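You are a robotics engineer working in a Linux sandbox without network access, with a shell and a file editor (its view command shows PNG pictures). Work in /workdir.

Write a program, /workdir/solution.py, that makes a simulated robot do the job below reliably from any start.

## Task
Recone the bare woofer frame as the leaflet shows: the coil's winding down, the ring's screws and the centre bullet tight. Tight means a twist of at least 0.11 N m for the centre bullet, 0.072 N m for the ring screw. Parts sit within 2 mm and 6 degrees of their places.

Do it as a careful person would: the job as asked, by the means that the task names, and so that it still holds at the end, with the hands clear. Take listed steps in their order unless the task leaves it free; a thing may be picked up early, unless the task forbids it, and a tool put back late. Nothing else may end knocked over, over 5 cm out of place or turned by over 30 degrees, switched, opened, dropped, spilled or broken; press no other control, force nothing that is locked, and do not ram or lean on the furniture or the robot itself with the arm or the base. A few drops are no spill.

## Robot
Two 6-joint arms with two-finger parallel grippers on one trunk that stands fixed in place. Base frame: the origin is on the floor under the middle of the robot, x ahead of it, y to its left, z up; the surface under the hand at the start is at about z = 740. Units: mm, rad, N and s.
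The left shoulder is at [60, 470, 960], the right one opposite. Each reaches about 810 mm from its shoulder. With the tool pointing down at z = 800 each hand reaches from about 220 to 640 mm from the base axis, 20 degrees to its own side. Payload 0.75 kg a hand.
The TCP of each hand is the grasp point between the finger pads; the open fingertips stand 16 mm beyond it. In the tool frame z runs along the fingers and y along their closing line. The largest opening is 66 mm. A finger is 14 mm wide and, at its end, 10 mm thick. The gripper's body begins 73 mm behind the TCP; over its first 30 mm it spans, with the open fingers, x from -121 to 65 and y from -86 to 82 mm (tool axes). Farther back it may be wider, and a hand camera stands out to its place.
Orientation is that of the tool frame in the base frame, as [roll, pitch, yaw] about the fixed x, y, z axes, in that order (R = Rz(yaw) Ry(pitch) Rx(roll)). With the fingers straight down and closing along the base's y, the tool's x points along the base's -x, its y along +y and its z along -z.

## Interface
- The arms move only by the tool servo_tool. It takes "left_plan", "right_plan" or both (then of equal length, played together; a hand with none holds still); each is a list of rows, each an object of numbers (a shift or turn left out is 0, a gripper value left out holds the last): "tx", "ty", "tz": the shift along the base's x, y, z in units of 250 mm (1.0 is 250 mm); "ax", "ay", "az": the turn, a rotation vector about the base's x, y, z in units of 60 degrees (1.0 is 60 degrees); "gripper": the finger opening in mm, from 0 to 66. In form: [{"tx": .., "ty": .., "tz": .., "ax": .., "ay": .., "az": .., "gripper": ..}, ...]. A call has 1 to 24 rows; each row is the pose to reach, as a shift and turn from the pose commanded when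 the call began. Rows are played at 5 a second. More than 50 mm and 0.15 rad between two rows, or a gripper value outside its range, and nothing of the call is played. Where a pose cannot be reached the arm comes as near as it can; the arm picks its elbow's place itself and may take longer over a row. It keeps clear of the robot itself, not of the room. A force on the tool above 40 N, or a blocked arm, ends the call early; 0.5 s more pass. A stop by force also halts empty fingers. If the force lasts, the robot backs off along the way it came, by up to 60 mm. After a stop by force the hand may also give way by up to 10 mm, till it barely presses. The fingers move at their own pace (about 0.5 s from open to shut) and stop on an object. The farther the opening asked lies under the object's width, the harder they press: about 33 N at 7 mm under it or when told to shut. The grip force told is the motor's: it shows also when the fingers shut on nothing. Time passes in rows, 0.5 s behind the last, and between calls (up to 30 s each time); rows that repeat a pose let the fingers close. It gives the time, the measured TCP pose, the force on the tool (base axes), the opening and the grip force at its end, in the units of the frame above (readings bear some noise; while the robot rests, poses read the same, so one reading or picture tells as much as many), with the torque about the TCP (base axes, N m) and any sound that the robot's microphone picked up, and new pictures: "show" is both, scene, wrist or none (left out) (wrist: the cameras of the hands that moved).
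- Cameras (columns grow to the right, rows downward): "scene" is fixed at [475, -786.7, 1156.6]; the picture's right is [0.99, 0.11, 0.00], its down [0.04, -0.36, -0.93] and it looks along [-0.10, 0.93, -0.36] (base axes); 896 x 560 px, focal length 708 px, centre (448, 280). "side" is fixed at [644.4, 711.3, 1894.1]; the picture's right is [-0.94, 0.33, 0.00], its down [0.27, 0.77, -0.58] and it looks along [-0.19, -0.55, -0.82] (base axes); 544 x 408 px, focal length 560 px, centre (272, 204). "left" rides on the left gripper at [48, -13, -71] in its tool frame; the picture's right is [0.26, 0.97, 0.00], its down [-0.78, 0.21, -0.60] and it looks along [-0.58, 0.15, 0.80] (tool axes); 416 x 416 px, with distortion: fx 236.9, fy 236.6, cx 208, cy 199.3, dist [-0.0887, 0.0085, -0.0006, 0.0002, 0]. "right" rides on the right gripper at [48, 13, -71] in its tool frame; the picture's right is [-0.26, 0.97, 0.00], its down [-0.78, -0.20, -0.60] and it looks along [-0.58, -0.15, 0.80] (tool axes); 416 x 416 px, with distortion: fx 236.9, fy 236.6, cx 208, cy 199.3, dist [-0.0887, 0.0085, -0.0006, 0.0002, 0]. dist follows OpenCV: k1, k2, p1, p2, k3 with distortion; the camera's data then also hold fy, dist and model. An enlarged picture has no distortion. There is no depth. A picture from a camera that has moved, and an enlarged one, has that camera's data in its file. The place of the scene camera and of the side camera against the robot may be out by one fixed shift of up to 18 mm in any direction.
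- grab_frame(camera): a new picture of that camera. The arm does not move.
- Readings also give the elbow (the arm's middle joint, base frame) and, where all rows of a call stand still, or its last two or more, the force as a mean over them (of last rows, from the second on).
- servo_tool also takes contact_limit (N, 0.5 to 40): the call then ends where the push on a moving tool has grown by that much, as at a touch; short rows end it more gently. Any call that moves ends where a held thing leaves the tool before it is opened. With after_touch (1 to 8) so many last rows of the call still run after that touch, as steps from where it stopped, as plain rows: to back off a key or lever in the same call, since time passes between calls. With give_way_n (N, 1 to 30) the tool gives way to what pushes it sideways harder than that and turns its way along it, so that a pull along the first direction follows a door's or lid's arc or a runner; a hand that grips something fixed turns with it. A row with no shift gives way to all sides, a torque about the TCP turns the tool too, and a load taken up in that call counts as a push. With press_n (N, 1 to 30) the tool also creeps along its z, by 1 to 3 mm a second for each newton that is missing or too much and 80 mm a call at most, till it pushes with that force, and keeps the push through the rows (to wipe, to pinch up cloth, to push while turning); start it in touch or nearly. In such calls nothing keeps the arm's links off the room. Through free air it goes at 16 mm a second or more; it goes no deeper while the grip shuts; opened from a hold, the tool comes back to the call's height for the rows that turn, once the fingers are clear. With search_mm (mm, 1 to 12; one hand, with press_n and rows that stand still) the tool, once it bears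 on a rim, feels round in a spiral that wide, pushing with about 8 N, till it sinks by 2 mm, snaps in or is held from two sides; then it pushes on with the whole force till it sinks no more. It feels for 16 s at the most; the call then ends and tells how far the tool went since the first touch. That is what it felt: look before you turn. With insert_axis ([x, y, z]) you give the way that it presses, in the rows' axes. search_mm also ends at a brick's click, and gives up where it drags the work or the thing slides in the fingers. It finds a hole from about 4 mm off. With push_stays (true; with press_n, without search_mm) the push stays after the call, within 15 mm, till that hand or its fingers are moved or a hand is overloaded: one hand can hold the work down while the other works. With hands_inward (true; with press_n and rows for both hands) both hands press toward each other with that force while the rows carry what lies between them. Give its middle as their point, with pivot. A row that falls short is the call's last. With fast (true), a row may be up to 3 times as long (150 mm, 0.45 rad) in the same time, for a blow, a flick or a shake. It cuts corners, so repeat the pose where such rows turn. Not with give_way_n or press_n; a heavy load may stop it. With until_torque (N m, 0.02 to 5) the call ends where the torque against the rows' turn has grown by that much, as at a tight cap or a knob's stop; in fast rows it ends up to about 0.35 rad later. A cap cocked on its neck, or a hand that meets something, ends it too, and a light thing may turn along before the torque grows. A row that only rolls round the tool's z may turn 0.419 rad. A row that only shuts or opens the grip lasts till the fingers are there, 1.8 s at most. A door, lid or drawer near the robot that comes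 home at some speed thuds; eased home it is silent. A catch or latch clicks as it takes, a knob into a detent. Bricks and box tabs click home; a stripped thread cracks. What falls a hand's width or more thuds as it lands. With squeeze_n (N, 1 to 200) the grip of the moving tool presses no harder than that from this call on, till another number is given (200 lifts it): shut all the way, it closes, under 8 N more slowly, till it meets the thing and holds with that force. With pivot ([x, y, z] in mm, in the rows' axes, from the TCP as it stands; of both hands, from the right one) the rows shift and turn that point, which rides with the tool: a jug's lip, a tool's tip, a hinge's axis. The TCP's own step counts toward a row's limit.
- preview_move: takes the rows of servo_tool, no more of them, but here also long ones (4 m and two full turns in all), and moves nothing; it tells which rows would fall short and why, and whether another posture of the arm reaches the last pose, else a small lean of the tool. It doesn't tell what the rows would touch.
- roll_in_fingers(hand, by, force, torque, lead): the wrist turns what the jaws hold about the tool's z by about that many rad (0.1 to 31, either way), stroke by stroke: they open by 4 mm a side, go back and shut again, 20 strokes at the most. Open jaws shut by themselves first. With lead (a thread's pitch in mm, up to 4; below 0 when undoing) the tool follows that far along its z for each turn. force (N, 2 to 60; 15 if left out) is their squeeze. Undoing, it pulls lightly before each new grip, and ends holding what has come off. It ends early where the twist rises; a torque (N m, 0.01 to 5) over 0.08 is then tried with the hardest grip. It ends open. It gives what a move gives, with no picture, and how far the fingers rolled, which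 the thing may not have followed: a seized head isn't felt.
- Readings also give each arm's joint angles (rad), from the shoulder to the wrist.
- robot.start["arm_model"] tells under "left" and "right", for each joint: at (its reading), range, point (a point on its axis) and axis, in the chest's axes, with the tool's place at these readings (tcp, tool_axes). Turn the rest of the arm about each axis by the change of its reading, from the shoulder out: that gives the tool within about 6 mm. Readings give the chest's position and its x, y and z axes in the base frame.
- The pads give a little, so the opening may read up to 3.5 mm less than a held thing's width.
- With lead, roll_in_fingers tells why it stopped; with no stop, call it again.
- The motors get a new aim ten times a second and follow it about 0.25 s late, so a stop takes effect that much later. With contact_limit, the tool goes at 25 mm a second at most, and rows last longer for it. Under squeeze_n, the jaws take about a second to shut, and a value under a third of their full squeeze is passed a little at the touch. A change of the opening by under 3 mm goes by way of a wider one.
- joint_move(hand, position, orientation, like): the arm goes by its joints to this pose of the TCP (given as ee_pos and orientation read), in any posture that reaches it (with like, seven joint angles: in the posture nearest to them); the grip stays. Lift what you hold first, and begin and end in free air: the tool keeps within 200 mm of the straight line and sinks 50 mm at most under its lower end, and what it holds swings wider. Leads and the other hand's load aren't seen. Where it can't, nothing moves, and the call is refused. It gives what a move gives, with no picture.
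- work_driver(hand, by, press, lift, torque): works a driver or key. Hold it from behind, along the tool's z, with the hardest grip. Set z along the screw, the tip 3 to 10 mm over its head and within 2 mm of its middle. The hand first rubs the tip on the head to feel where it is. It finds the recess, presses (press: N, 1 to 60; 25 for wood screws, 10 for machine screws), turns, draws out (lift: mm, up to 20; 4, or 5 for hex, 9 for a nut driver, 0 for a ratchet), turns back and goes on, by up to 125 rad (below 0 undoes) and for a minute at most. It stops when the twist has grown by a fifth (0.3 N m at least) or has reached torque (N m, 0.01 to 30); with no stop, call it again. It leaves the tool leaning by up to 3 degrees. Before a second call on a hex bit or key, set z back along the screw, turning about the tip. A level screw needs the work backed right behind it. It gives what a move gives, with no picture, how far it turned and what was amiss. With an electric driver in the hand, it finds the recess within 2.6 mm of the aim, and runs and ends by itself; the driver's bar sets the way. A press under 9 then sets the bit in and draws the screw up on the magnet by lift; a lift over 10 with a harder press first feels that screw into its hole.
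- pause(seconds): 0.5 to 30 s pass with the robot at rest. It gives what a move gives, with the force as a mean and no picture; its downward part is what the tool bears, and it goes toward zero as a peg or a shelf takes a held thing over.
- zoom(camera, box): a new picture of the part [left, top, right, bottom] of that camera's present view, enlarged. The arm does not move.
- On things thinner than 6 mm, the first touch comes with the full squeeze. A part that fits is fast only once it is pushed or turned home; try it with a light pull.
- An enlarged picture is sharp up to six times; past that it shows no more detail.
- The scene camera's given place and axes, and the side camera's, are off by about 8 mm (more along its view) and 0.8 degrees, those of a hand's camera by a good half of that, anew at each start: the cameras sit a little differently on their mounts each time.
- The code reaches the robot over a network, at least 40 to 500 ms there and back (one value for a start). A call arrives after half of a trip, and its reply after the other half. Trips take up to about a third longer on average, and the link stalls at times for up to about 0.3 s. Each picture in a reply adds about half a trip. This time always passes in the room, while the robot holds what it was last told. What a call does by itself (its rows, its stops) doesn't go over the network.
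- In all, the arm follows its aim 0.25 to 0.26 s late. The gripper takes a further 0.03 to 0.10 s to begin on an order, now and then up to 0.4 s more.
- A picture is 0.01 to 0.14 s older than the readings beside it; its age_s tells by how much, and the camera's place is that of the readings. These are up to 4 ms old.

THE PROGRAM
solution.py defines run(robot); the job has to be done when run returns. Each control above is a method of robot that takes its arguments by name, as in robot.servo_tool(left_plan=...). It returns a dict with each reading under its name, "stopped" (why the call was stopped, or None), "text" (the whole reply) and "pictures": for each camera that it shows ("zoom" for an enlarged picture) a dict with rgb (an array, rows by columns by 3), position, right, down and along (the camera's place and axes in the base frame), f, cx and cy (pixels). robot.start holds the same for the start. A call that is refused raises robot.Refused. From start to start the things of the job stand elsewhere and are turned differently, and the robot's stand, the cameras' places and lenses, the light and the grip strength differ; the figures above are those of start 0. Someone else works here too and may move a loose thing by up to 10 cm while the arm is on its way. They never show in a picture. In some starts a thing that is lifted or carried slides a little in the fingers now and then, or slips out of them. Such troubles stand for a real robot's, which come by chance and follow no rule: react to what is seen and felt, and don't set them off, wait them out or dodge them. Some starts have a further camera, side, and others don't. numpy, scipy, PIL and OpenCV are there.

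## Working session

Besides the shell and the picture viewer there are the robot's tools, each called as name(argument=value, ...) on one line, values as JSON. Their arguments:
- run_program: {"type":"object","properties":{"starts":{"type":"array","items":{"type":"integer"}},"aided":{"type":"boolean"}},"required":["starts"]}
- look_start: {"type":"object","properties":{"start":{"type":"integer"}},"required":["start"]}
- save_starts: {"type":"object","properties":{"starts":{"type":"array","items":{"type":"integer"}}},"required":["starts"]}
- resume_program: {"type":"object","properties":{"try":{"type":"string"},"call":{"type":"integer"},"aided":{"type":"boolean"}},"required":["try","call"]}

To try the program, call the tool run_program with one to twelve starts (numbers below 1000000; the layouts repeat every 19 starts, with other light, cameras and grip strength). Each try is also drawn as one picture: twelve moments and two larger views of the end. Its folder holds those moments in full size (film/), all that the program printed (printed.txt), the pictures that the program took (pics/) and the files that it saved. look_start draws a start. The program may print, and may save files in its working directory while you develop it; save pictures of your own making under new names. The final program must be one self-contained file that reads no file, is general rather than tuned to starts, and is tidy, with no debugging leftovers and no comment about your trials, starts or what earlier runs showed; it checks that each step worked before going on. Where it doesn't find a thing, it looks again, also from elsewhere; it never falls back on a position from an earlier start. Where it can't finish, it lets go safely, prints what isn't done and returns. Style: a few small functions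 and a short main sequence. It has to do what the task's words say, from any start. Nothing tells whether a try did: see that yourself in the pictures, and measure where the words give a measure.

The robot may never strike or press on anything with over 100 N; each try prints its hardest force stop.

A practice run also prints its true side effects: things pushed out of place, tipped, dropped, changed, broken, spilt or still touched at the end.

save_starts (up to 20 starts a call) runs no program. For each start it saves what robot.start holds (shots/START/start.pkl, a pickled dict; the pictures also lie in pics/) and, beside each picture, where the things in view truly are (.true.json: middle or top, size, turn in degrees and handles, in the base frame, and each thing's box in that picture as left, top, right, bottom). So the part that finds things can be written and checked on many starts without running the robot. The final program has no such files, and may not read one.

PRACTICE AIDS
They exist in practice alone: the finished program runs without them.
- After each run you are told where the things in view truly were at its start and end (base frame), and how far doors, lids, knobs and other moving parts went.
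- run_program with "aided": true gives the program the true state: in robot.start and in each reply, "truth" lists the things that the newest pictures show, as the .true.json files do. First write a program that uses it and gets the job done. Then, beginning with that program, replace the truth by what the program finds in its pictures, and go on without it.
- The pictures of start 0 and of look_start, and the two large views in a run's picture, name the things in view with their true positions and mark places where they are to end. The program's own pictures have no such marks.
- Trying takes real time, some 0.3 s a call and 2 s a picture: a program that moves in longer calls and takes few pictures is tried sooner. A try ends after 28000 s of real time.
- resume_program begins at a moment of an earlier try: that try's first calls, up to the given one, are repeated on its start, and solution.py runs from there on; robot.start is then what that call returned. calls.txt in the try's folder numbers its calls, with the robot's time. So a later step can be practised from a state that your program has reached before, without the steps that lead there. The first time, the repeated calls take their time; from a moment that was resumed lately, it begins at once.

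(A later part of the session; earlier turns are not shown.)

run_program(starts=[57,60,67,68,73,59,64,65,66,69,72,75], aided=true)

```text
start 57: the program ran to its end; ended at 2073 s after 1211 calls; force stops 0; side effects: none; picture: runs/032_start57/film.png
truly, at the start (base frame, mm): bare woofer frame middle [360.0, -36.0, 776.0], turned -84.0 degrees; voice coil middle [370.0, 334.0, 760.0], turned 162.0 degrees; spider ring middle [331.0, 232.0, 754.0], turned -90.0 degrees; paper cone middle [498.0, 288.0, 754.0], turned -97.0 degrees; clamp ring middle [356.0, -216.0, 744.0], turned -88.0 degrees; centre bullet middle [605.0, -185.0, 777.0], turned -32.0 degrees; ring screw middle [470.0, -179.0, 749.0], turned -28.0 degrees; ring screw middle [520.0, 70.0, 749.0], turned -96.0 degrees; ring screw middle [472.0, -54.0, 749.0], turned 24.0 degrees; ring screw middle [468.0, -250.0, 749.0], turned -104.0 degrees; electric cross screwdriver middle [549.0, -248.0, 899.0], turned -90.0 degrees; way bar (green end pushed in: it drives in; red: o middle [544.0, -248.0, 848.0], slid to 5.0 (shut -5.0, open 5.0); cross screwdriver middle [550.0, -334.0, 841.0], turned -90.0 degrees; electric cross screwdriver shaft middle [550.0, -248.0, 795.0], turned to -0.0 degrees (shut 0.0, open 360.0)
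truly, at the end (base frame, mm): bare woofer frame middle [363.0, -37.0, 776.0], turned -84.0 degrees; voice coil middle [363.0, -37.0, 772.0], turned 138.0 degrees; spider ring middle [363.0, -38.0, 778.0], turned -110.0 degrees; paper cone middle [363.0, -37.0, 796.0], turned -127.0 degrees; clamp ring middle [363.0, -37.0, 809.0], turned -83.0 degrees; centre bullet middle [605.0, -185.0, 777.0], turned -32.0 degrees; ring screw middle [416.0, -80.0, 813.0], turned -107.0 degrees; ring screw middle [405.0, 16.0, 813.0], turned -108.0 degrees; ring screw middle [309.0, 5.0, 813.0], turned -41.0 degrees; ring screw middle [321.0, -89.0, 812.0], turned -144.0 degrees; cross screwdriver middle [550.0, -334.0, 841.0], turned -90.0 degrees; electric cross screwdriver middle [549.0, -248.0, 899.0], turned -90.0 degrees; way bar (green end pushed in: it drives in; red: o middle [544.0, -248.0, 848.0], slid to 5.0 (shut -5.0, open 5.0); scrap tray middle [420.0, -590.0, 754.0], turned -90.0 degrees; electric cross screwdriver shaft middle [550.0, -248.0, 795.0], turned to -0.0 degrees (shut 0.0, open 360.0)
truly, parts that move: way bar (green end pushed in: it drives in; red: o slides from -5 (shut) to 5 (open) mm: 5 at the start, 5 to 5 on the way, 5 at the end; electric cross screwdriver shaft turns from 0 (shut) to 360 (open) degrees: -0 at the start, -0 to -0 on the way, -0 at the end
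Trying again: the screw is not to be seen.
Trying again: the screw is not to be seen.
Trying again: the screw is not to be seen.
Trying again: the screw is not to be seen.
Trying again: the screw is not to be seen.
Trying again: the screw is not to be seen.
Trying again: the screw is not to be seen.
Trying again: the screw is not to be seen.
Stopped: the screw is not to be seen. Not done: screw, bullet.

start 60: the program ran to its end; ended at 1851 s after 1042 calls; force stops 0; side effects: none; picture: runs/032_start60/film.png
truly, at the start (base frame, mm): bare woofer frame middle [395.0, -33.0, 776.0], turned 97.0 degrees; voice coil middle [346.0, 326.0, 760.0], turned 85.0 degrees; spider ring middle [330.0, 224.0, 754.0], turned -93.0 degrees; paper cone middle [502.0, 287.0, 754.0], turned 58.0 degrees; clamp ring middle [405.0, -257.0, 744.0], turned -79.0 degrees; centre bullet middle [555.0, 13.0, 777.0], turned -114.0 degrees; ring screw middle [563.0, 138.0, 749.0], turned 44.0 degrees; ring screw middle [329.0, 124.0, 749.0], turned -111.0 degrees; ring screw middle [434.0, -302.0, 748.0], turned 99.0 degrees; ring screw middle [502.0, 87.0, 749.0], turned 119.0 degrees; electric cross screwdriver middle [549.0, -248.0, 899.0], turned -90.0 degrees; way bar (green end pushed in: it drives in; red: o middle [544.0, -248.0, 848.0], slid to 5.0 (shut -5.0, open 5.0); cross screwdriver middle [550.0, -334.0, 841.0], turned -90.0 degrees; electric cross screwdriver shaft middle [550.0, -248.0, 795.0], turned to -0.0 degrees (shut 0.0, open 360.0); leaflet middle [746.0, -56.0, 873.0], turned -86.0 degrees; scrap tray middle [420.0, -590.0, 754.0], turned -90.0 degrees
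truly, at the end (base frame, mm): bare woofer frame middle [396.0, -33.0, 776.0], turned 98.0 degrees; voice coil middle [395.0, -33.0, 772.0], turned 36.0 degrees; spider ring middle [395.0, -34.0, 778.0], turned -111.0 degrees; paper cone middle [396.0, -34.0, 796.0], turned 20.0 degrees; clamp ring middle [395.0, -34.0, 809.0], turned -37.0 degrees; centre bullet middle [555.0, 13.0, 777.0], turned -114.0 degrees; ring screw middle [437.0, 20.0, 813.0], turned 54.0 degrees; ring screw middle [341.0, 8.0, 813.0], turned -122.0 degrees; ring screw middle [364.0, -80.0, 811.0], turned -116.0 degrees; ring screw middle [450.0, -74.0, 813.0], turned 117.0 degrees; cross screwdriver middle [550.0, -334.0, 841.0], turned -90.0 degrees; electric cross screwdriver middle [549.0, -248.0, 899.0], turned -90.0 degrees; way bar (green end pushed in: it drives in; red: o middle [544.0, -248.0, 848.0], slid to 5.0 (shut -5.0, open 5.0); scrap tray middle [420.0, -590.0, 754.0], turned -90.0 degrees; electric cross screwdriver shaft middle [550.0, -248.0, 795.0], turned to -0.0 degrees (shut 0.0, open 360.0)
truly, parts that move: way bar (green end pushed in: it drives in; red: o slides from -5 (shut) to 5 (open) mm: 5 at the start, 5 to 5 on the way, 5 at the end; electric cross screwdriver shaft turns from 0 (shut) to 360 (open) degrees: -0 at the start, -0 to -0 on the way, -0 at the end
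Trying again: the screw is not as it was.
Trying again: the screw is not to be seen.
Trying again: the screw is not to be seen.
Trying again: the screw is not to be seen.
Trying again: the screw is not to be seen.
Trying again: the screw is not to be seen.
Trying again: the screw is not to be seen.
Trying again: the screw is not to be seen.
Stopped: the screw is not to be seen. Not done: screw, bullet.

start 67: the program ran to its end; ended at 1712 s after 1331 calls; force stops 0; side effects: none; picture: runs/032_start67/film.png
truly, at the start (base frame, mm): bare woofer frame middle [377.0, 22.0, 776.0], turned -87.0 degrees; voice coil middle [316.0, 398.0, 760.0], turned 11.0 degrees; spider ring middle [335.0, 280.0, 754.0], turned -90.0 degrees; paper cone middle [464.0, 281.0, 758.0], turned -126.0 degrees; clamp ring middle [361.0, -159.0, 744.0], turned -95.0 degrees; centre bullet middle [517.0, 156.0, 777.0], turned 169.0 degrees; ring screw middle [455.0, 150.0, 749.0], turned 104.0 degrees; ring screw middle [472.0, -126.0, 749.0], turned 177.0 degrees; ring screw middle [421.0, -244.0, 749.0], turned -151.0 degrees; ring screw middle [479.0, -69.0, 749.0], turned -163.0 degrees; electric cross screwdriver middle [549.0, -197.0, 899.0], turned -90.0 degrees; way bar (green end pushed in: it drives in; red: o middle [544.0, -197.0, 848.0], slid to 5.0 (shut -5.0, open 5.0); cross screwdriver middle [550.0, -284.0, 841.0], turned -90.0 degrees; electric cross screwdriver shaft middle [550.0, -197.0, 795.0], turned to -0.0 degrees (shut 0.0, open 360.0); leaflet middle [723.0, 45.0, 873.0], turned -85.0 degrees
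truly, at the end (base frame, mm): bare woofer frame middle [385.0, 16.0, 776.0], turned -97.0 degrees; voice coil middle [386.0, 16.0, 772.0], turned -41.0 degrees; spider ring middle [385.0, 16.0, 778.0], turned -119.0 degrees; paper cone middle [385.0, 16.0, 796.0], turned 173.0 degrees; clamp ring middle [386.0, 16.0, 809.0], turned 83.0 degrees; centre bullet middle [385.0, 16.0, 803.0], turned 137.0 degrees; ring screw middle [439.0, 59.0, 808.0], turned 177.0 degrees; ring screw middle [332.0, -26.0, 808.0], turned 66.0 degrees; ring screw middle [343.0, 70.0, 808.0], turned -176.0 degrees; ring screw middle [428.0, -37.0, 808.0], turned -11.0 degrees; scrap tray middle [420.0, -540.0, 754.0], turned -90.0 degrees; cross screwdriver middle [550.0, -284.0, 841.0], turned -90.0 degrees; electric cross screwdriver middle [549.0, -197.0, 899.0], turned -90.0 degrees; way bar (green end pushed in: it drives in; red: o middle [544.0, -197.0, 848.0], slid to 5.0 (shut -5.0, open 5.0)
truly, parts that move: way bar (green end pushed in: it drives in; red: o slides from -5 (shut) to 5 (open) mm: 5 at the start, 5 to 5 on the way, 5 at the end; electric cross screwdriver shaft turns from 0 (shut) to 360 (open) degrees: -0 at the start, -0 to -0 on the way, -0 at the end
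Trying again: the ring does not go down to its seat.
Trying again: the ring does not go down to its seat.

start 68: the program ran to its end; ended at 2468 s after 1243 calls; force stops 0; side effects: none; picture: runs/032_start68/film.png
truly, at the start (base frame, mm): bare woofer frame middle [343.0, 54.0, 776.0], turned 180.0 degrees; voice coil middle [418.0, 180.0, 760.0], turned 100.0 degrees; spider ring middle [281.0, 273.0, 754.0], turned -90.0 degrees; paper cone middle [432.0, 290.0, 755.0], turned -172.0 degrees; clamp ring middle [320.0, -139.0, 744.0], turned -78.0 degrees; centre bullet middle [490.0, 83.0, 777.0], turned -170.0 degrees; ring screw middle [300.0, -242.0, 749.0], turned -24.0 degrees; ring screw middle [446.0, 66.0, 749.0], turned 107.0 degrees; ring screw middle [486.0, 193.0, 749.0], turned 75.0 degrees; ring screw middle [538.0, -5.0, 749.0], turned -108.0 degrees; electric cross screwdriver middle [499.0, -197.0, 899.0], turned -90.0 degrees; way bar (green end pushed in: it drives in; red: o middle [494.0, -197.0, 848.0], slid to 5.0 (shut -5.0, open 5.0); cross screwdriver middle [500.0, -284.0, 841.0], turned -90.0 degrees; electric cross screwdriver shaft middle [500.0, -197.0, 795.0], turned to -0.0 degrees (shut 0.0, open 360.0); leaflet middle [692.0, 25.0, 873.0], turned -98.0 degrees
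truly, at the end (base frame, mm): bare woofer frame middle [345.0, 55.0, 776.0], turned 175.0 degrees; voice coil middle [346.0, 55.0, 772.0], turned 90.0 degrees; spider ring middle [346.0, 54.0, 778.0], turned -112.0 degrees; paper cone middle [346.0, 55.0, 796.0], turned 146.0 degrees; clamp ring middle [345.0, 55.0, 809.0], turned -5.0 degrees; centre bullet middle [490.0, 83.0, 777.0], turned -170.0 degrees; ring screw middle [293.0, 11.0, 813.0], turned -14.0 degrees; ring screw middle [397.0, 99.0, 813.0], turned -32.0 degrees; ring screw middle [302.0, 107.0, 813.0], turned 43.0 degrees; ring screw middle [565.0, -79.0, 743.0], turned -10.0 degrees; cross screwdriver middle [500.0, -284.0, 841.0], turned -90.0 degrees; scrap tray middle [370.0, -540.0, 754.0], turned -90.0 degrees; electric cross screwdriver middle [499.0, -197.0, 899.0], turned -90.0 degrees; way bar (green end pushed in: it drives in; red: o middle [494.0, -197.0, 848.0], slid to 5.0 (shut -5.0, open 5.0); electric cross screwdriver shaft middle [500.0, -197.0, 795.0], turned to -0.0 degrees (shut 0.0, open 360.0)
truly, parts that move: way bar (green end pushed in: it drives in; red: o slides from -5 (shut) to 5 (open) mm: 5 at the start, 5 to 5 on the way, 5 at the end; electric cross screwdriver shaft turns from 0 (shut) to 360 (open) degrees: -0 at the start, -0 to -0 on the way, -0 at the end
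Trying again: the screw is no longer under the hand.
Trying again: the screw is not to be seen.
Trying again: no arm can take the screw to its place.
Trying again: no arm can take the screw to its place.
Trying again: no arm can take the screw to its place.
Trying again: the screw is not to be seen.
Trying again: no arm can take the screw to its place.
Trying again: the screw is not to be seen.
Stopped: no arm can take the screw to its place. Not done: screw, bullet.

start 73: the program ran to its end; ended at 2025 s after 1101 calls; force stops 0; side effects: none; picture: runs/032_start73/film.png
truly, at the start (base frame, mm): bare woofer frame middle [406.0, 19.0, 776.0], turned -167.0 degrees; voice coil middle [419.0, 226.0, 760.0], turned -162.0 degrees; spider ring middle [335.0, 280.0, 754.0], turned -90.0 degrees; paper cone middle [453.0, 326.0, 754.0], turned -93.0 degrees; clamp ring middle [364.0, -218.0, 744.0], turned -72.0 degrees; centre bullet middle [551.0, 242.0, 777.0], turned 157.0 degrees; ring screw middle [357.0, 171.0, 749.0], turned -70.0 degrees; ring screw middle [378.0, -117.0, 749.0], turned 167.0 degrees; ring screw middle [476.0, 135.0, 749.0], turned -92.0 degrees; ring screw middle [475.0, -120.0, 749.0], turned -15.0 degrees; electric cross screwdriver middle [549.0, -198.0, 899.0], turned -90.0 degrees; way bar (green end pushed in: it drives in; red: o middle [544.0, -198.0, 848.0], slid to 5.0 (shut -5.0, open 5.0); cross screwdriver middle [550.0, -284.0, 841.0], turned -90.0 degrees; electric cross screwdriver shaft middle [550.0, -198.0, 795.0], turned to -0.0 degrees (shut 0.0, open 360.0)
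truly, at the end (base frame, mm): bare woofer frame middle [382.0, -14.0, 776.0], turned -174.0 degrees; voice coil middle [382.0, -14.0, 772.0], turned -136.0 degrees; spider ring middle [382.0, -14.0, 778.0], turned -110.0 degrees; paper cone middle [381.0, -14.0, 796.0], turned -132.0 degrees; clamp ring middle [381.0, -13.0, 809.0], turned 6.0 degrees; centre bullet middle [382.0, -14.0, 803.0], turned 115.0 degrees; ring screw middle [425.0, 39.0, 808.0], turned -88.0 degrees; ring screw middle [434.0, -57.0, 808.0], turned 127.0 degrees; ring screw middle [329.0, 29.0, 808.0], turned -177.0 degrees; ring screw middle [339.0, -66.0, 808.0], turned -117.0 degrees; scrap tray middle [420.0, -540.0, 754.0], turned -90.0 degrees; cross screwdriver middle [550.0, -284.0, 841.0], turned -90.0 degrees; electric cross screwdriver middle [549.0, -198.0, 899.0], turned -90.0 degrees; way bar (green end pushed in: it drives in; red: o middle [544.0, -198.0, 848.0], slid to 5.0 (shut -5.0, open 5.0)
truly, parts that move: way bar (green end pushed in: it drives in; red: o slides from -5 (shut) to 5 (open) mm: 5 at the start, 5 to 5 on the way, 5 at the end; electric cross screwdriver shaft turns from 0 (shut) to 360 (open) degrees: -0 at the start, -0 to -0 on the way, -0 at the end

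start 59: the program ran to its end; ended at 1712 s after 1165 calls; force stops 0; side effects: none; picture: runs/032_start59/film.png
truly, at the start (base frame, mm): bare woofer frame middle [371.0, 114.0, 776.0], turned -177.0 degrees; voice coil middle [504.0, 117.0, 760.0], turned -15.0 degrees; spider ring middle [329.0, 324.0, 754.0], turned -94.0 degrees; paper cone middle [470.0, 334.0, 758.0], turned 40.0 degrees; clamp ring middle [387.0, -117.0, 744.0], turned -52.0 degrees; centre bullet middle [519.0, 178.0, 777.0], turned 157.0 degrees; ring screw middle [295.0, -64.0, 749.0], turned 105.0 degrees; ring screw middle [471.0, 210.0, 749.0], turned -37.0 degrees; ring screw middle [491.0, 49.0, 749.0], turned 20.0 degrees; ring screw middle [481.0, -69.0, 749.0], turned -44.0 degrees; electric cross screwdriver middle [549.0, -148.0, 899.0], turned -90.0 degrees; way bar (green end pushed in: it drives in; red: o middle [544.0, -148.0, 848.0], slid to 5.0 (shut -5.0, open 5.0); cross screwdriver middle [550.0, -234.0, 841.0], turned -90.0 degrees; electric cross screwdriver shaft middle [550.0, -148.0, 795.0], turned to -0.0 degrees (shut 0.0, open 360.0)
truly, at the end (base frame, mm): bare woofer frame middle [363.0, 111.0, 776.0], turned 97.0 degrees; voice coil middle [363.0, 111.0, 772.0], turned -11.0 degrees; spider ring middle [364.0, 111.0, 778.0], turned 157.0 degrees; paper cone middle [363.0, 111.0, 796.0], turned -100.0 degrees; clamp ring middle [363.0, 111.0, 809.0], turned -128.0 degrees; centre bullet middle [363.0, 111.0, 803.0], turned 58.0 degrees; ring screw middle [405.0, 165.0, 808.0], turned -19.0 degrees; ring screw middle [322.0, 57.0, 808.0], turned -74.0 degrees; ring screw middle [417.0, 69.0, 808.0], turned -101.0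 degrees; ring screw middle [310.0, 153.0, 808.0], turned -119.0 degrees; scrap tray middle [420.0, -490.0, 754.0], turned -90.0 degrees; cross screwdriver middle [550.0, -234.0, 841.0], turned -90.0 degrees; mini-speaker body middle [380.0, -680.0, 767.0], turned -90.0 degrees
truly, parts that move: way bar (green end pushed in: it drives in; red: o slides from -5 (shut) to 5 (open) mm: 5 at the start, 5 to 5 on the way, 5 at the end; electric cross screwdriver shaft turns from 0 (shut) to 360 (open) degrees: -0 at the start, -0 to -0 on the way, -0 at the end
Trying again: the ring slipped out of the fingers.
Trying again: the fingers missed the screw.

start 64: the program ran to its end; ended at 1586 s after 1010 calls; force stops 0; side effects: none; picture: runs/032_start64/film.png
truly, at the start (base frame, mm): bare woofer frame middle [351.0, -48.0, 776.0], turned 91.0 degrees; voice coil middle [491.0, 69.0, 760.0], turned -23.0 degrees; spider ring middle [335.0, 230.0, 754.0], turned -90.0 degrees; paper cone middle [475.0, 180.0, 762.0], turned -90.0 degrees; clamp ring middle [401.0, -321.0, 744.0], turned -98.0 degrees; centre bullet middle [480.0, -94.0, 777.0], turned 9.0 degrees; ring screw middle [294.0, 117.0, 749.0], turned -154.0 degrees; ring screw middle [358.0, -189.0, 749.0], turned -5.0 degrees; ring screw middle [381.0, 98.0, 749.0], turned -101.0 degrees; ring screw middle [567.0, 175.0, 749.0], turned -47.0 degrees; electric cross screwdriver middle [549.0, -248.0, 899.0], turned -90.0 degrees; way bar (green end pushed in: it drives in; red: o middle [544.0, -248.0, 848.0], slid to 5.0 (shut -5.0, open 5.0); electric cross screwdriver shaft middle [550.0, -248.0, 795.0], turned to -0.0 degrees (shut 0.0, open 360.0); cross screwdriver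 middle [550.0, -334.0, 841.0], turned -90.0 degrees
truly, at the end (base frame, mm): bare woofer frame middle [355.0, -54.0, 776.0], turned 88.0 degrees; voice coil middle [355.0, -54.0, 772.0], turned -36.0 degrees; spider ring middle [355.0, -54.0, 778.0], turned -103.0 degrees; paper cone middle [355.0, -54.0, 796.0], turned -119.0 degrees; clamp ring middle [355.0, -55.0, 809.0], turned -92.0 degrees; centre bullet middle [355.0, -54.0, 803.0], turned 16.0 degrees; ring screw middle [308.0, -4.0, 808.0], turned 158.0 degrees; ring screw middle [401.0, -104.0, 808.0], turned -40.0 degrees; ring screw middle [405.0, -8.0, 808.0], turned -122.0 degrees; ring screw middle [305.0, -100.0, 808.0], turned -131.0 degrees; cross screwdriver middle [550.0, -334.0, 841.0], turned -90.0 degrees; electric cross screwdriver middle [549.0, -248.0, 899.0], turned -90.0 degrees; way bar (green end pushed in: it drives in; red: o middle [544.0, -248.0, 848.0], slid to 5.0 (shut -5.0, open 5.0); scrap tray middle [420.0, -590.0, 754.0], turned -90.0 degrees; electric cross screwdriver shaft middle [550.0, -248.0, 795.0], turned to -0.0 degrees (shut 0.0, open 360.0)
truly, parts that move: way bar (green end pushed in: it drives in; red: o slides from -5 (shut) to 5 (open) mm: 5 at the start, 5 to 5 on the way, 5 at the end; electric cross screwdriver shaft turns from 0 (shut) to 360 (open) degrees: -0 at the start, -0 to -0 on the way, -0 at the end

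start 65: the program ran to its end; ended at 1571 s after 1163 calls; force stops 0; side effects: none; picture: runs/032_start65/film.png
truly, at the start (base frame, mm): bare woofer frame middle [365.0, -76.0, 776.0], turned 85.0 degrees; voice coil middle [535.0, -64.0, 760.0], turned 159.0 degrees; spider ring middle [335.0, 130.0, 754.0], turned -90.0 degrees; paper cone middle [517.0, 114.0, 758.0], turned -147.0 degrees; clamp ring middle [385.0, -320.0, 744.0], turned -90.0 degrees; centre bullet middle [573.0, -129.0, 777.0], turned 90.0 degrees; ring screw middle [297.0, 43.0, 749.0], turned 61.0 degrees; ring screw middle [426.0, -426.0, 749.0], turned -48.0 degrees; ring screw middle [477.0, -270.0, 749.0], turned 46.0 degrees; ring screw middle [359.0, -207.0, 749.0], turned -61.0 degrees; electric cross screwdriver middle [549.0, -348.0, 899.0], turned -90.0 degrees; way bar (green end pushed in: it drives in; red: o middle [544.0, -348.0, 848.0], slid to 5.0 (shut -5.0, open 5.0); cross screwdriver middle [550.0, -434.0, 841.0], turned -90.0 degrees; electric cross screwdriver shaft middle [550.0, -348.0, 795.0], turned to -0.0 degrees (shut 0.0, open 360.0)
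truly, at the end (base frame, mm): bare woofer frame middle [365.0, -84.0, 776.0], turned 60.0 degrees; voice coil middle [365.0, -84.0, 772.0], turned 142.0 degrees; spider ring middle [365.0, -83.0, 778.0], turned -126.0 degrees; paper cone middle [365.0, -83.0, 796.0], turned 148.0 degrees; clamp ring middle [365.0, -84.0, 809.0], turned -120.0 degrees; centre bullet middle [365.0, -84.0, 803.0], turned 75.0 degrees; ring screw middle [431.0, -66.0, 808.0], turned -46.0 degrees; ring screw middle [347.0, -18.0, 808.0], turned -94.0 degrees; ring screw middle [383.0, -149.0, 808.0], turned -176.0 degrees; ring screw middle [299.0, -101.0, 808.0], turned -163.0 degrees; electric cross screwdriver middle [549.0, -348.0, 899.0], turned -90.0 degrees; cross screwdriver middle [550.0, -434.0, 841.0], turned -90.0 degrees; way bar (green end pushed in: it drives in; red: o middle [544.0, -348.0, 848.0], slid to 5.0 (shut -5.0, open 5.0); electric cross screwdriver shaft middle [550.0, -348.0, 795.0], turned to -0.0 degrees (shut 0.0, open 360.0)
truly, parts that move: way bar (green end pushed in: it drives in; red: o slides from -5 (shut) to 5 (open) mm: 5 at the start, 5 to 5 on the way, 5 at the end; electric cross screwdriver shaft turns from 0 (shut) to 360 (open) degrees: -0 at the start, -0 to -0 on the way, -0 at the end
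Trying again: the bullet has not gone all the way down.

start 66: the program ran to its end; ended at 1731 s after 1220 calls; force stops 0; side effects: none; picture: runs/032_start66/film.png
truly, at the start (base frame, mm): bare woofer frame middle [368.0, -18.0, 776.0], turned -90.0 degrees; voice coil middle [324.0, 117.0, 760.0], turned 84.0 degrees; spider ring middle [335.0, 230.0, 754.0], turned -91.0 degrees; paper cone middle [475.0, 180.0, 762.0], turned -90.0 degrees; clamp ring middle [394.0, -254.0, 744.0], turned -91.0 degrees; centre bullet middle [528.0, 41.0, 777.0], turned -85.0 degrees; ring screw middle [376.0, -120.0, 749.0], turned 37.0 degrees; ring screw middle [596.0, 230.0, 749.0], turned -158.0 degrees; ring screw middle [491.0, 75.0, 749.0], turned 162.0 degrees; ring screw middle [332.0, -132.0, 749.0], turned -76.0 degrees; electric cross screwdriver middle [549.0, -248.0, 899.0], turned -90.0 degrees; way bar (green end pushed in: it drives in; red: o middle [544.0, -248.0, 848.0], slid to 5.0 (shut -5.0, open 5.0); cross screwdriver middle [550.0, -334.0, 841.0], turned -90.0 degrees; electric cross screwdriver shaft middle [550.0, -248.0, 795.0], turned to -0.0 degrees (shut 0.0, open 360.0)
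truly, at the end (base frame, mm): bare woofer frame middle [375.0, -9.0, 776.0], turned -114.0 degrees; voice coil middle [376.0, -9.0, 772.0], turned 60.0 degrees; spider ring middle [376.0, -9.0, 778.0], turned -139.0 degrees; paper cone middle [376.0, -9.0, 796.0], turned -139.0 degrees; clamp ring middle [376.0, -9.0, 809.0], turned -69.0 degrees; centre bullet middle [375.0, -9.0, 803.0], turned -128.0 degrees; ring screw middle [312.0, -33.0, 808.0], turned 32.0 degrees; ring screw middle [439.0, 16.0, 808.0], turned -32.0 degrees; ring screw middle [351.0, 55.0, 808.0], turned 46.0 degrees; ring screw middle [400.0, -72.0, 808.0], turned 54.0 degrees; cross screwdriver middle [550.0, -334.0, 841.0], turned -90.0 degrees; electric cross screwdriver middle [549.0, -248.0, 899.0], turned -90.0 degrees; way bar (green end pushed in: it drives in; red: o middle [544.0, -248.0, 848.0], slid to 5.0 (shut -5.0, open 5.0); scrap tray middle [420.0, -590.0, 754.0], turned -90.0 degrees; electric cross screwdriver shaft middle [550.0, -248.0, 795.0], turned to -0.0 degrees (shut 0.0, open 360.0)
truly, parts that move: way bar (green end pushed in: it drives in; red: o slides from -5 (shut) to 5 (open) mm: 5 at the start, 5 to 5 on the way, 5 at the end; electric cross screwdriver shaft turns from 0 (shut) to 360 (open) degrees: -0 at the start, -0 to -0 on the way, -0 at the end
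Trying again: the screw is no longer under the hand.

start 69: the program ran to its end; ended at 2171 s after 1276 calls; force stops 0; side effects: none; picture: runs/032_start69/film.png
truly, at the start (base frame, mm): bare woofer frame middle [331.0, -43.0, 776.0], turned -84.0 degrees; voice coil middle [515.0, 28.0, 760.0], turned 142.0 degrees; spider ring middle [289.0, 179.0, 754.0], turned -83.0 degrees; paper cone middle [449.0, 235.0, 754.0], turned 170.0 degrees; clamp ring middle [316.0, -282.0, 744.0], turned -72.0 degrees; centre bullet middle [518.0, 81.0, 777.0], turned 123.0 degrees; ring screw middle [436.0, -61.0, 749.0], turned -100.0 degrees; ring screw middle [333.0, -282.0, 749.0], turned -59.0 degrees; ring screw middle [432.0, -295.0, 749.0], turned -141.0 degrees; ring screw middle [495.0, -33.0, 749.0], turned 142.0 degrees; electric cross screwdriver middle [499.0, -298.0, 899.0], turned -90.0 degrees; cross screwdriver middle [500.0, -384.0, 841.0], turned -90.0 degrees; way bar (green end pushed in: it drives in; red: o middle [494.0, -298.0, 848.0], slid to 5.0 (shut -5.0, open 5.0); electric cross screwdriver shaft middle [500.0, -298.0, 795.0], turned to -0.0 degrees (shut 0.0, open 360.0); leaflet middle [702.0, 7.0, 873.0], turned -82.0 degrees; scrap tray middle [370.0, -640.0, 754.0], turned -90.0 degrees
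truly, at the end (base frame, mm): bare woofer frame middle [331.0, -39.0, 776.0], turned -91.0 degrees; voice coil middle [331.0, -40.0, 772.0], turned 156.0 degrees; spider ring middle [332.0, -40.0, 778.0], turned -78.0 degrees; paper cone middle [332.0, -39.0, 796.0], turned 129.0 degrees; clamp ring middle [332.0, -39.0, 809.0], turned -46.0 degrees; centre bullet middle [331.0, -39.0, 803.0], turned 90.0 degrees; ring screw middle [282.0, -86.0, 808.0], turned 43.0 degrees; electric cross screwdriver middle [499.0, -298.0, 899.0], turned -90.0 degrees; cross screwdriver middle [500.0, -384.0, 841.0], turned -90.0 degrees; way bar (green end pushed in: it drives in; red: o middle [494.0, -298.0, 848.0], slid to 5.0 (shut -5.0, open 5.0); electric cross screwdriver shaft middle [500.0, -298.0, 795.0], turned to -0.0 degrees (shut 0.0, open 360.0); scrap tray middle [370.0, -640.0, 754.0], turned -90.0 degrees
truly, parts that move: way bar (green end pushed in: it drives in; red: o slides from -5 (shut) to 5 (open) mm: 5 at the start, 5 to 5 on the way, 5 at the end; electric cross screwdriver shaft turns from 0 (shut) to 360 (open) degrees: -0 at the start, -0 to -0 on the way, -0 at the end
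Trying again: the spider slipped out of the fingers.
Trying again: the ring does not go down to its seat.

start 72: the program ran to its end; ended at 1812 s after 1202 calls; force stops 0; side effects: none; picture: runs/032_start72/film.png
truly, at the start (base frame, mm): bare woofer frame middle [356.0, 131.0, 776.0], turned 8.0 degrees; voice coil middle [331.0, 260.0, 760.0], turned -105.0 degrees; spider ring middle [333.0, 327.0, 754.0], turned -89.0 degrees; paper cone middle [483.0, 368.0, 754.0], turned -124.0 degrees; clamp ring middle [383.0, -134.0, 744.0], turned -87.0 degrees; centre bullet middle [475.0, 172.0, 777.0], turned 99.0 degrees; ring screw middle [584.0, 84.0, 749.0], turned -44.0 degrees; ring screw middle [394.0, -7.0, 749.0], turned -123.0 degrees; ring screw middle [484.0, -106.0, 749.0], turned 164.0 degrees; ring screw middle [501.0, 117.0, 749.0], turned -172.0 degrees; electric cross screwdriver middle [549.0, -148.0, 899.0], turned -90.0 degrees; way bar (green end pushed in: it drives in; red: o middle [544.0, -148.0, 848.0], slid to 5.0 (shut -5.0, open 5.0); cross screwdriver middle [550.0, -234.0, 841.0], turned -90.0 degrees; electric cross screwdriver shaft middle [550.0, -148.0, 795.0], turned to -0.0 degrees (shut 0.0, open 360.0); leaflet middle [726.0, 243.0, 873.0], turned -84.0 degrees
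truly, at the end (base frame, mm): bare woofer frame middle [356.0, 133.0, 776.0], turned -6.0 degrees; voice coil middle [356.0, 133.0, 772.0], turned -106.0 degrees; spider ring middle [356.0, 133.0, 778.0], turned -118.0 degrees; paper cone middle [356.0, 133.0, 796.0], turned -173.0 degrees; clamp ring middle [356.0, 133.0, 809.0], turned -6.0 degrees; centre bullet middle [356.0, 133.0, 803.0], turned 32.0 degrees; ring screw middle [409.0, 176.0, 808.0], turned 52.0 degrees; ring screw middle [303.0, 90.0, 808.0], turned -32.0 degrees; ring screw middle [399.0, 81.0, 808.0], turned -15.0 degrees; ring screw middle [313.0, 186.0, 808.0], turned -46.0 degrees; scrap tray middle [420.0, -490.0, 754.0], turned -90.0 degrees; cross screwdriver middle [550.0, -234.0, 841.0], turned -90.0 degrees; electric cross screwdriver middle [549.0, -148.0, 899.0], turned -90.0 degrees; mini-speaker body middle [380.0, -680.0, 767.0], turned -90.0 degrees
truly, parts that move: way bar (green end pushed in: it drives in; red: o slides from -5 (shut) to 5 (open) mm: 5 at the start, 5 to 5 on the way, 5 at the end; electric cross screwdriver shaft turns from 0 (shut) to 360 (open) degrees: -0 at the start, -0 to -0 on the way, -0 at the end
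Trying again: the ring does not go down to its seat.

start 75: the program ran to its end; ended at 1699 s after 1143 calls; force stops 1, the hardest at 40 N; side effects: none; picture: runs/032_start75/film.png
truly, at the start (base frame, mm): bare woofer frame middle [359.0, 1.0, 776.0], turned -8.0 degrees; voice coil middle [561.0, 212.0, 760.0], turned -88.0 degrees; spider ring middle [341.0, 283.0, 754.0], turned -87.0 degrees; paper cone middle [471.0, 342.0, 754.0], turned -158.0 degrees; clamp ring middle [401.0, -202.0, 744.0], turned 178.0 degrees; centre bullet middle [432.0, 125.0, 777.0], turned -166.0 degrees; ring screw middle [405.0, 162.0, 749.0], turned 47.0 degrees; ring screw middle [308.0, 127.0, 749.0], turned 90.0 degrees; ring screw middle [511.0, 55.0, 749.0], turned -39.0 degrees; ring screw middle [494.0, -23.0, 749.0], turned -9.0 degrees; electric cross screwdriver middle [549.0, -198.0, 899.0], turned -90.0 degrees; way bar (green end pushed in: it drives in; red: o middle [544.0, -198.0, 848.0], slid to 5.0 (shut -5.0, open 5.0); cross screwdriver middle [550.0, -284.0, 841.0], turned -90.0 degrees; leaflet middle [726.0, 179.0, 873.0], turned -88.0 degrees
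truly, at the end (base frame, mm): bare woofer frame middle [381.0, 4.0, 776.0], turned -30.0 degrees; voice coil middle [381.0, 4.0, 772.0], turned -140.0 degrees; spider ring middle [380.0, 4.0, 778.0], turned -134.0 degrees; paper cone middle [381.0, 4.0, 796.0], turned 136.0 degrees; clamp ring middle [381.0, 4.0, 809.0], turned 150.0 degrees; centre bullet middle [381.0, 4.0, 803.0], turned 140.0 degrees; ring screw middle [315.0, -13.0, 808.0], turned -73.0 degrees; ring screw middle [363.0, 70.0, 808.0], turned -3.0 degrees; ring screw middle [447.0, 21.0, 808.0], turned -26.0 degrees; ring screw middle [398.0, -62.0, 808.0], turned -128.0 degrees; cross screwdriver middle [550.0, -284.0, 841.0], turned -90.0 degrees; scrap tray middle [420.0, -540.0, 754.0], turned -90.0 degrees; electric cross screwdriver middle [549.0, -198.0, 899.0], turned -90.0 degrees
truly, parts that move: way bar (green end pushed in: it drives in; red: o slides from -5 (shut) to 5 (open) mm: 5 at the start, 5 to 5 on the way, 5 at the end; electric cross screwdriver shaft turns from 0 (shut) to 360 (open) degrees: -0 at the start, -0 to -0 on the way, -0 at the end
Trying again: the fingers missed the screw.
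```

```bash
cd /workdir; grep -n -v "^      c\|^      h" runs/032_start57/out.txt | awk '/> plan.*|< plan/{n++} n>=8' | head -120 | cut -c1-220
```

```text
227:< plan right ring [ 355.2 -215.7  744. ] t0 tilt 0 span 367 place 0
228:> pick 292 t 442.0 w 595 cpu 35 right ring [ 355.2 -215.7  744. ] t0
229:  fit pick ring [298] [-0.01  0.26  0.  ] [ 0.  0. -0.] 0.93 at [ 355.2 -215.4  744. ] true [356.0, -216.0, 744.0] y-88 t0
230:  fit pick ring [300] [-0.29  0.05  0.  ] [ 0.  0. -0.] 0.84 at [ 354.9 -215.4  744. ] true [356.0, -216.0, 744.0] y-88 t0
236:    approach pick -0.59
237:    grip 306 15.6 17.6
238:    grip 307 15.4 30.3
239:  fit gauge_grip ring [309] [0.82 1.92 0.02] [-0.  -0.   1.3] 0.69 at [ 358.6 -209.9  775.9] true [360.0, -210.0, 776.0] y-87 t1
240:  fit gauge_grip ring [309] [0. 0. 0.] [0. 0. 0.] 0.0 at [ 357.8 -211.8  772.9] true [360.0, -210.0, 776.0] y-87 t1
241:  fit gauge_grip ring [309] [0. 0. 0.] [0. 0. 0.] 0.0 at [ 357.8 -211.8  769.9] true [360.0, -210.0, 776.0] y-87 t1
242:  fit gauge_grip ring [309] [0. 0. 0.] [0. 0. 0.] 0.0 at [ 357.8 -211.8  766.9] true [360.0, -210.0, 776.0] y-87 t1
243:> insert 310 t 472.0 w 629 cpu 36 right
244:  fit watch_woofer/s frame [312] [ 0.03 -0.04  0.  ] [0. 0. 0.] 0.88 at [359.1 -39.6 776. ] true [361.0, -40.0, 776.0] y-84 t0
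245:  fit watch_woofer frame [312, 313] [-0.13  0.03  0.  ] [0.  0.  0.1] 0.89 at [359.3 -39.5 776. ] true [361.0, -40.0, 776.0] y-84 t0
246:  fit gauge_grip ring [314, 315] [-0.05  0.78  0.32] [ 0.3 -0.1  0.3] 0.71 at [358.3 -43.8 849.4] true [360.0, -44.0, 849.0] y-84 t0
247:  fit gauge_grip ring [314, 315] [-0.06  0.78  3.32] [ 0.3 -0.1  0.3] 0.71 at [358.2 -43.8 849.4] true [360.0, -44.0, 849.0] y-84 t0
248:  fit gauge_grip ring [314, 315] [0. 0. 0.] [0. 0. 0.] 0.0 at [358.3 -44.5 843.1] true [360.0, -44.0, 849.0] y-84 t0
249:  fit gauge_grip ring [314, 315] [0. 0. 0.] [0. 0. 0.] 0.0 at [358.3 -44.5 840.1] true [360.0, -44.0, 849.0] y-84 t0
250:  fit gauge_grip ring [317] [ 0.2  -0.13 -0.  ] [ 0.  -0.   0.2] 0.78 at [358.9 -38.7 840.9] true [361.0, -39.0, 840.0] y-84 t1
251:  fit gauge_grip ring [317] [0. 0. 0.] [0. 0. 0.] 0.0 at [358.7 -38.6 837.9] true [361.0, -39.0, 840.0] y-84 t1
252:  fit gauge_grip ring [317] [0. 0. 0.] [0. 0. 0.] 0.0 at [358.7 -38.6 834.9] true [361.0, -39.0, 840.0] y-84 t1
253:  fit gauge_grip ring [317] [0. 0. 0.] [0. 0. 0.] 0.0 at [358.7 -38.6 831.9] true [361.0, -39.0, 840.0] y-84 t1
260:    approach insert -3.8
266:    approach insert 3.31
267:  fit watch_woofer/s frame [331] [-0.03 -0.06  0.  ] [ 0.   0.  -0.1] 0.87 at [359.2 -39.4 776. ] true [361.0, -40.0, 776.0] y-84 t0
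268:  fit watch_woofer frame [331, 332] [0.01 0.12 0.  ] [ 0.   0.  -0.1] 0.88 at [359.3 -39.4 776. ] true [361.0, -40.0, 776.0] y-84 t0
269:  fit gauge_grip ring [333, 334] [-0.79 -0.56  0.32] [0.  0.1 0.1] 0.7 at [357.2 -41.6 844.9] true [359.0, -42.0, 845.0] y-84 t0
270:  fit gauge_grip ring [333, 334] [-0.8  -0.57  3.32] [0.  0.1 0.1] 0.7 at [357.2 -41.6 844.9] true [359.0, -42.0, 845.0] y-84 t0
271:  fit gauge_grip ring [333, 334] [0. 0. 0.] [0. 0. 0.] 0.0 at [357.9 -41.  838.6] true [359.0, -42.0, 845.0] y-84 t0
272:  fit gauge_grip ring [333, 334] [0. 0. 0.] [0. 0. 0.] 0.0 at [357.9 -41.  835.6] true [359.0, -42.0, 845.0] y-84 t0
273:  fit gauge_grip ring [336] [0.47 0.31 0.  ] [-0. -0.  0.] 0.58 at [359.5 -38.5 838.6] true [362.0, -38.0, 838.0] y-84 t0
274:  fit gauge_grip ring [336] [0. 0. 0.] [0. 0. 0.] 0.0 at [359.1 -38.8 835.6] true [362.0, -38.0, 838.0] y-84 t0
275:  fit gauge_grip ring [336] [0. 0. 0.] [0. 0. 0.] 0.0 at [359.1 -38.8 832.6] true [362.0, -38.0, 838.0] y-84 t0
276:  fit gauge_grip ring [336] [0. 0. 0.] [0. 0. 0.] 0.0 at [359.1 -38.8 829.6] true [362.0, -38.0, 838.0] y-84 t0
282:    approach insert 0.52
288:    approach insert 3.73
289:  fit watch_woofer/s frame [349] [-0.01 -0.04  0.  ] [ 0.   0.  -0.1] 0.88 at [359.1 -39.3 776. ] true [361.0, -40.0, 776.0] y-84 t0
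290:  fit watch_woofer frame [349, 350] [-0.05  0.12  0.  ] [ 0.  0. -0.] 0.89 at [359.2 -39.3 776. ] true [361.0, -40.0, 776.0] y-84 t0
291:  fit gauge_grip ring [351, 352] [ 0.11  0.43 -0.35] [-0.2  0.1  0.1] 0.71 at [358.1 -41.4 844.7] true [360.0, -42.0, 844.0] y-84 t0
292:  fit gauge_grip ring [351, 352] [0.11 0.43 2.65] [-0.2  0.1  0.1] 0.72 at [358.1 -41.4 844.7] true [360.0, -42.0, 844.0] y-84 t0
293:  fit gauge_grip ring [351, 352] [0. 0. 0.] [0. 0. 0.] 0.0 at [358.  -41.8 839. ] true [360.0, -42.0, 844.0] y-84 t0
294:  fit gauge_grip ring [351, 352] [0. 0. 0.] [0. 0. 0.] 0.0 at [358.  -41.8 836. ] true [360.0, -42.0, 844.0] y-84 t0
295:  fit gauge_grip ring [354] [ 0.19 -0.06  0.  ] [ 0.   0.  -0.1] 0.8 at [360.1 -38.9 838.7] true [362.0, -39.0, 838.0] y-84 t0
296:  fit gauge_grip ring [354] [0. 0. 0.] [0. 0. 0.] 0.0 at [359.9 -38.8 835.7] true [362.0, -39.0, 838.0] y-84 t0
297:  fit gauge_grip ring [354] [0. 0. 0.] [0. 0. 0.] 0.0 at [359.9 -38.8 832.7] true [362.0, -39.0, 838.0] y-84 t0
298:  fit gauge_grip ring [354] [0. 0. 0.] [0. 0. 0.] 0.0 at [359.9 -38.8 829.7] true [362.0, -39.0, 838.0] y-84 t0
305:    approach insert -2.43
310:    approach insert 3.48
311:  fit watch_woofer/s frame [367] [-0.02 -0.04  0.  ] [ 0.   0.  -0.1] 0.88 at [359.1 -39.2 776. ] true [361.0, -40.0, 776.0] y-84 t0
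312:  fit watch_woofer frame [367, 368] [-0.01  0.07  0.  ] [ 0.   0.  -0.1] 0.88 at [359.2 -39.2 776. ] true [361.0, -40.0, 776.0] y-84 t0
313:  fit gauge_grip ring [369, 370] [0.   0.5  0.35] [-0.2  0.   0. ] 0.71 at [357.9 -41.6 839.2] true [360.0, -42.0, 839.0] y-84 t1
314:  fit gauge_grip ring [369, 370] [0.01 0.49 3.34] [-0.2  0.   0. ] 0.72 at [357.9 -41.6 839.2] true [360.0, -42.0, 839.0] y-84 t1
315:  fit gauge_grip ring [369, 370] [0. 0. 0.] [0. 0. 0.] 0.0 at [357.9 -42.1 832.9] true [360.0, -42.0, 839.0] y-84 t1
316:  fit gauge_grip ring [369, 370] [0. 0. 0.] [0. 0. 0.] 0.0 at [357.9 -42.1 829.9] true [360.0, -42.0, 839.0] y-84 t1
317:  fit gauge_grip ring [372] [-0.37 -1.16 -0.  ] [ 0.  0. -0.] 0.56 at [356.7 -40.2 834.7] true [359.0, -40.0, 833.0] y-84 t0
318:  fit gauge_grip ring [372] [0. 0. 0.] [0. 0. 0.] 0.0 at [357.1 -39.  831.7] true [359.0, -40.0, 833.0] y-84 t0
319:  fit gauge_grip ring [372] [0. 0. 0.] [0. 0. 0.] 0.0 at [357.1 -39.  828.7] true [359.0, -40.0, 833.0] y-84 t0
320:  fit gauge_grip ring [372] [0. 0. 0.] [0. 0. 0.] 0.0 at [357.1 -39.  825.7] true [359.0, -40.0, 833.0] y-84 t0
325:    approach insert -0.2
330:    approach insert 3.8
331:  fit watch_woofer/s frame [383] [-0.01 -0.05  0.  ] [ 0.   0.  -0.1] 0.88 at [359.1 -39.2 776. ] true [361.0, -40.0, 776.0] y-84 t0
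332:  fit watch_woofer frame [383, 384] [-0.04  0.01  0.  ] [ 0.   0.  -0.1] 0.88 at [359.2 -39.2 776. ] true [361.0, -40.0, 776.0] y-84 t0
333:  fit gauge_grip ring [385, 386] [ 0.21  0.79 -0.39] [0.  0.  0.2] 0.7 at [357.8 -38.1 843.5] true [360.0, -38.0, 843.0] y-84 t1
334:  fit gauge_grip ring [385, 386] [0.21 0.8  2.61] [0.  0.  0.2] 0.69 at [357.8 -38.1 843.5] true [360.0, -38.0, 843.0] y-84 t1
335:  fit gauge_grip ring [385, 386] [0.21 0.79 5.61] [0.  0.  0.2] 0.7 at [357.8 -38.1 843.5] true [360.0, -38.0, 843.0] y-84 t1
336:  fit gauge_grip ring [385, 386] [0. 0. 0.] [0. 0. 0.] 0.0 at [357.6 -38.9 834.9] true [360.0, -38.0, 843.0] y-84 t1
337:  fit gauge_grip ring [388] [0.26 0.05 0.  ] [-0. -0.  0.] 0.65 at [358.9 -39.5 837.5] true [361.0, -39.0, 837.0] y-84 t0
338:  fit gauge_grip ring [388] [0. 0. 0.] [0. 0. 0.] 0.0 at [358.6 -39.6 834.5] true [361.0, -39.0, 837.0] y-84 t0
339:  fit gauge_grip ring [388] [0. 0. 0.] [0. 0. 0.] 0.0 at [358.6 -39.6 831.5] true [361.0, -39.0, 837.0] y-84 t0
340:  fit gauge_grip ring [388] [0. 0. 0.] [0. 0. 0.] 0.0 at [358.6 -39.6 828.5] true [361.0, -39.0, 837.0] y-84 t0
347:    approach insert -0.65
353:    approach insert 3.25
354:> sighted 403 t 562.2 w 852 cpu 42 right ring
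355:  fit watch_woofer/s frame [403] [0. 0. 0.] [0. 0. 0.] 0.0 at [365.7 -43.8 779. ] true [361.0, -39.0, 776.0] y-85 t0
356:  fit find/s frame [405] [-0.25 -0.19  0.  ] [ 0.   0.  -0.3] 0.62 at [366.  -44.8 779. ]
357:  fit watch_woofer frame [403, 404] [0. 0. 0.] [0. 0. 0.] 0.0 at [366.  -44.8 779. ] true [361.0, -39.0, 776.0] y-85 t0
358:  fit sighted ring [406, 407] [-3.4  11.95  6.86] [-0.   0.1  0. ] 0.6 at [362.6 -32.9 815.9] true [365.0, -32.0, 816.0] y-84 t0
359:> examine 408 t 562.2 w 862 cpu 43 ring [366. -45. 805.]
360:  fit recognise/s ring [411, 415, 419] [-0.04  0.15  0.11] [-0.2 -0.3  0. ] 0.69 at [362.2 -32.2 816.7] true [365.0, -32.0, 816.0] y-84 t0
361:  fit recognise/s ring [411, 415, 419] [-0.05  0.15  0.1 ] [-0.2 -0.3  0. ] 0.69 at [362.2 -32.2 816.7] true [365.0, -32.0, 816.0] y-84 t0
362:  fit recognise/s ring [411, 415, 419] [-0.05  0.15  0.1 ] [-0.2 -0.3  0. ] 0.69 at [362.2 -32.2 816.7] true [365.0, -32.0, 816.0] y-84 t0
363:  fit recognise/s ring [411, 415, 419] [-0.04  0.14  0.09] [-0.2 -0.3  0. ] 0.69 at [362.2 -32.2 816.7] true [365.0, -32.0, 816.0] y-84 t0
364:< examine ring [362.2 -32.2 816.7] t0
365:< sighted ring [362.2 -32.2 816.7] t0
366:> plan 420 t 586.2 w 888 cpu 46
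367:< plan right ring [362.2 -32.2 816.7] t0 tilt 0 span 524 place 0
368:> pick 420 t 586.2 w 889 cpu 46 right ring [362.2 -32.2 816.7] t0
369:  fit pick ring [423] [0.26 0.18 0.  ] [-0.   0.  -0.1] 0.71 at [362.4 -32.  816.7] true [365.0, -32.0, 816.0] y-84 t0
370:  fit pick ring [425] [ 0.   -0.07  0.  ] [0. 0. 0.] 0.67 at [362.5 -32.1 816.7] true [365.0, -32.0, 816.0] y-84 t0
377:    approach pick 0.19
378:    grip 432 15.9 17.6
379:    grip 433 15.1 30.2
380:  fit gauge_grip ring [435] [0.43 1.51 0.01] [-0.  -0.   1.2] 0.77 at [363.4 -28.1 847. ] true [365.0, -28.0, 847.0] y-83 t1
381:  fit gauge_grip ring [435] [0. 0. 0.] [0. 0. 0.] 0.0 at [363.  -29.6 844. ] true [365.0, -28.0, 847.0] y-83 t1
382:  fit gauge_grip ring [435] [0. 0. 0.] [0. 0. 0.] 0.0 at [363.  -29.6 841. ] true [365.0, -28.0, 847.0] y-83 t1
383:  fit gauge_grip ring [435] [0. 0. 0.] [0. 0. 0.] 0.0 at [363.  -29.6 838. ] true [365.0, -28.0, 847.0] y-83 t1
384:> insert 436 t 610.8 w 921 cpu 47 right
385:  fit watch_woofer/s frame [437] [-0.14 -0.03  0.  ] [ 0.   0.  -0.4] 0.86 at [359.1 -38.4 776. ] true [361.0, -39.0, 776.0] y-85 t0
386:  fit watch_woofer frame [437, 438] [ 0.06 -0.04  0.  ] [0. 0. 0.] 0.85 at [359.2 -38.5 776. ] true [361.0, -39.0, 776.0] y-85 t0
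387:  fit gauge_grip ring [439, 440] [-0.29 -0.52  0.07] [-0.3 -0.3 -0.1] 0.69 at [364.4 -44.8 841. ] true [367.0, -45.0, 841.0] y-84 t1
388:  fit gauge_grip ring [439, 440] [-0.29 -0.52  3.07] [-0.3 -0.3 -0.1] 0.7 at [364.4 -44.8 841. ] true [367.0, -45.0, 841.0] y-84 t1
389:  fit gauge_grip ring [439, 440] [0. 0. 0.] [0. 0. 0.] 0.0 at [364.7 -44.3 834.9] true [367.0, -45.0, 841.0] y-84 t1
390:  fit gauge_grip ring [439, 440] [0. 0. 0.] [0. 0. 0.] 0.0 at [364.7 -44.3 831.9] true [367.0, -45.0, 841.0] y-84 t1
391:  fit gauge_grip ring [442] [0.32 1.06 0.01] [ 0.  -0.   0.1] 0.76 at [360.5 -38.7 838.7] true [362.0, -39.0, 838.0] y-85 t0
392:  fit gauge_grip ring [442] [0. 0. 0.] [0. 0. 0.] 0.0 at [360.2 -39.8 835.7] true [362.0, -39.0, 838.0] y-85 t0
393:  fit gauge_grip ring [442] [0. 0. 0.] [0. 0. 0.] 0.0 at [360.2 -39.8 832.7] true [362.0, -39.0, 838.0] y-85 t0
394:  fit gauge_grip ring [442] [0. 0. 0.] [0. 0. 0.] 0.0 at [360.2 -39.8 829.7] true [362.0, -39.0, 838.0] y-85 t0
400:    approach insert -1.02
404:    approach insert 2.59
405:> sighted 454 t 630.5 w 967 cpu 48 right ring
406:  fit watch_woofer/s frame [454] [-0.04  0.11  0.  ] [ 0.   0.  -0.1] 0.65 at [359.1 -39.1 779. ] true [361.0, -39.0, 776.0] y-85 t0
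407:  fit watch_woofer frame [454, 455] [-0.28  0.06  0.  ] [ 0.   0.  -0.1] 0.71 at [358.9 -38.4 779. ] true [361.0, -39.0, 776.0] y-85 t0
408:  fit sighted ring [456, 457] [0.04 0.16 0.35] [-0.2 -0.   0.1] 0.72 at [358.9 -38.3 809.4] true [361.0, -38.0, 809.0] y-85 t0
409:< sighted ring [358.9 -38.3 809.4] t0
410:> plan 458 t 630.5 w 974 cpu 49
411:< plan right screw [ 468.5 -179.   749. ] t0 tilt 0 span 502 place 0
412:> pick 458 t 630.5 w 981 cpu 54 right screw [ 468.5 -179.   749. ] t0
413:  fit pick screw [461] [-0.2   0.25  0.  ] [0.  0.  0.6] 0.88 at [ 468.3 -178.7  749. ] true [470.0, -179.0, 749.0] y-28 t0
414:  fit pick screw [463] [-0.04  0.31  0.  ] [0.  0.  0.1] 0.84 at [ 468.3 -178.4  749. ] true [470.0, -179.0, 749.0] y-28 t0
420:    approach pick -0.05
```

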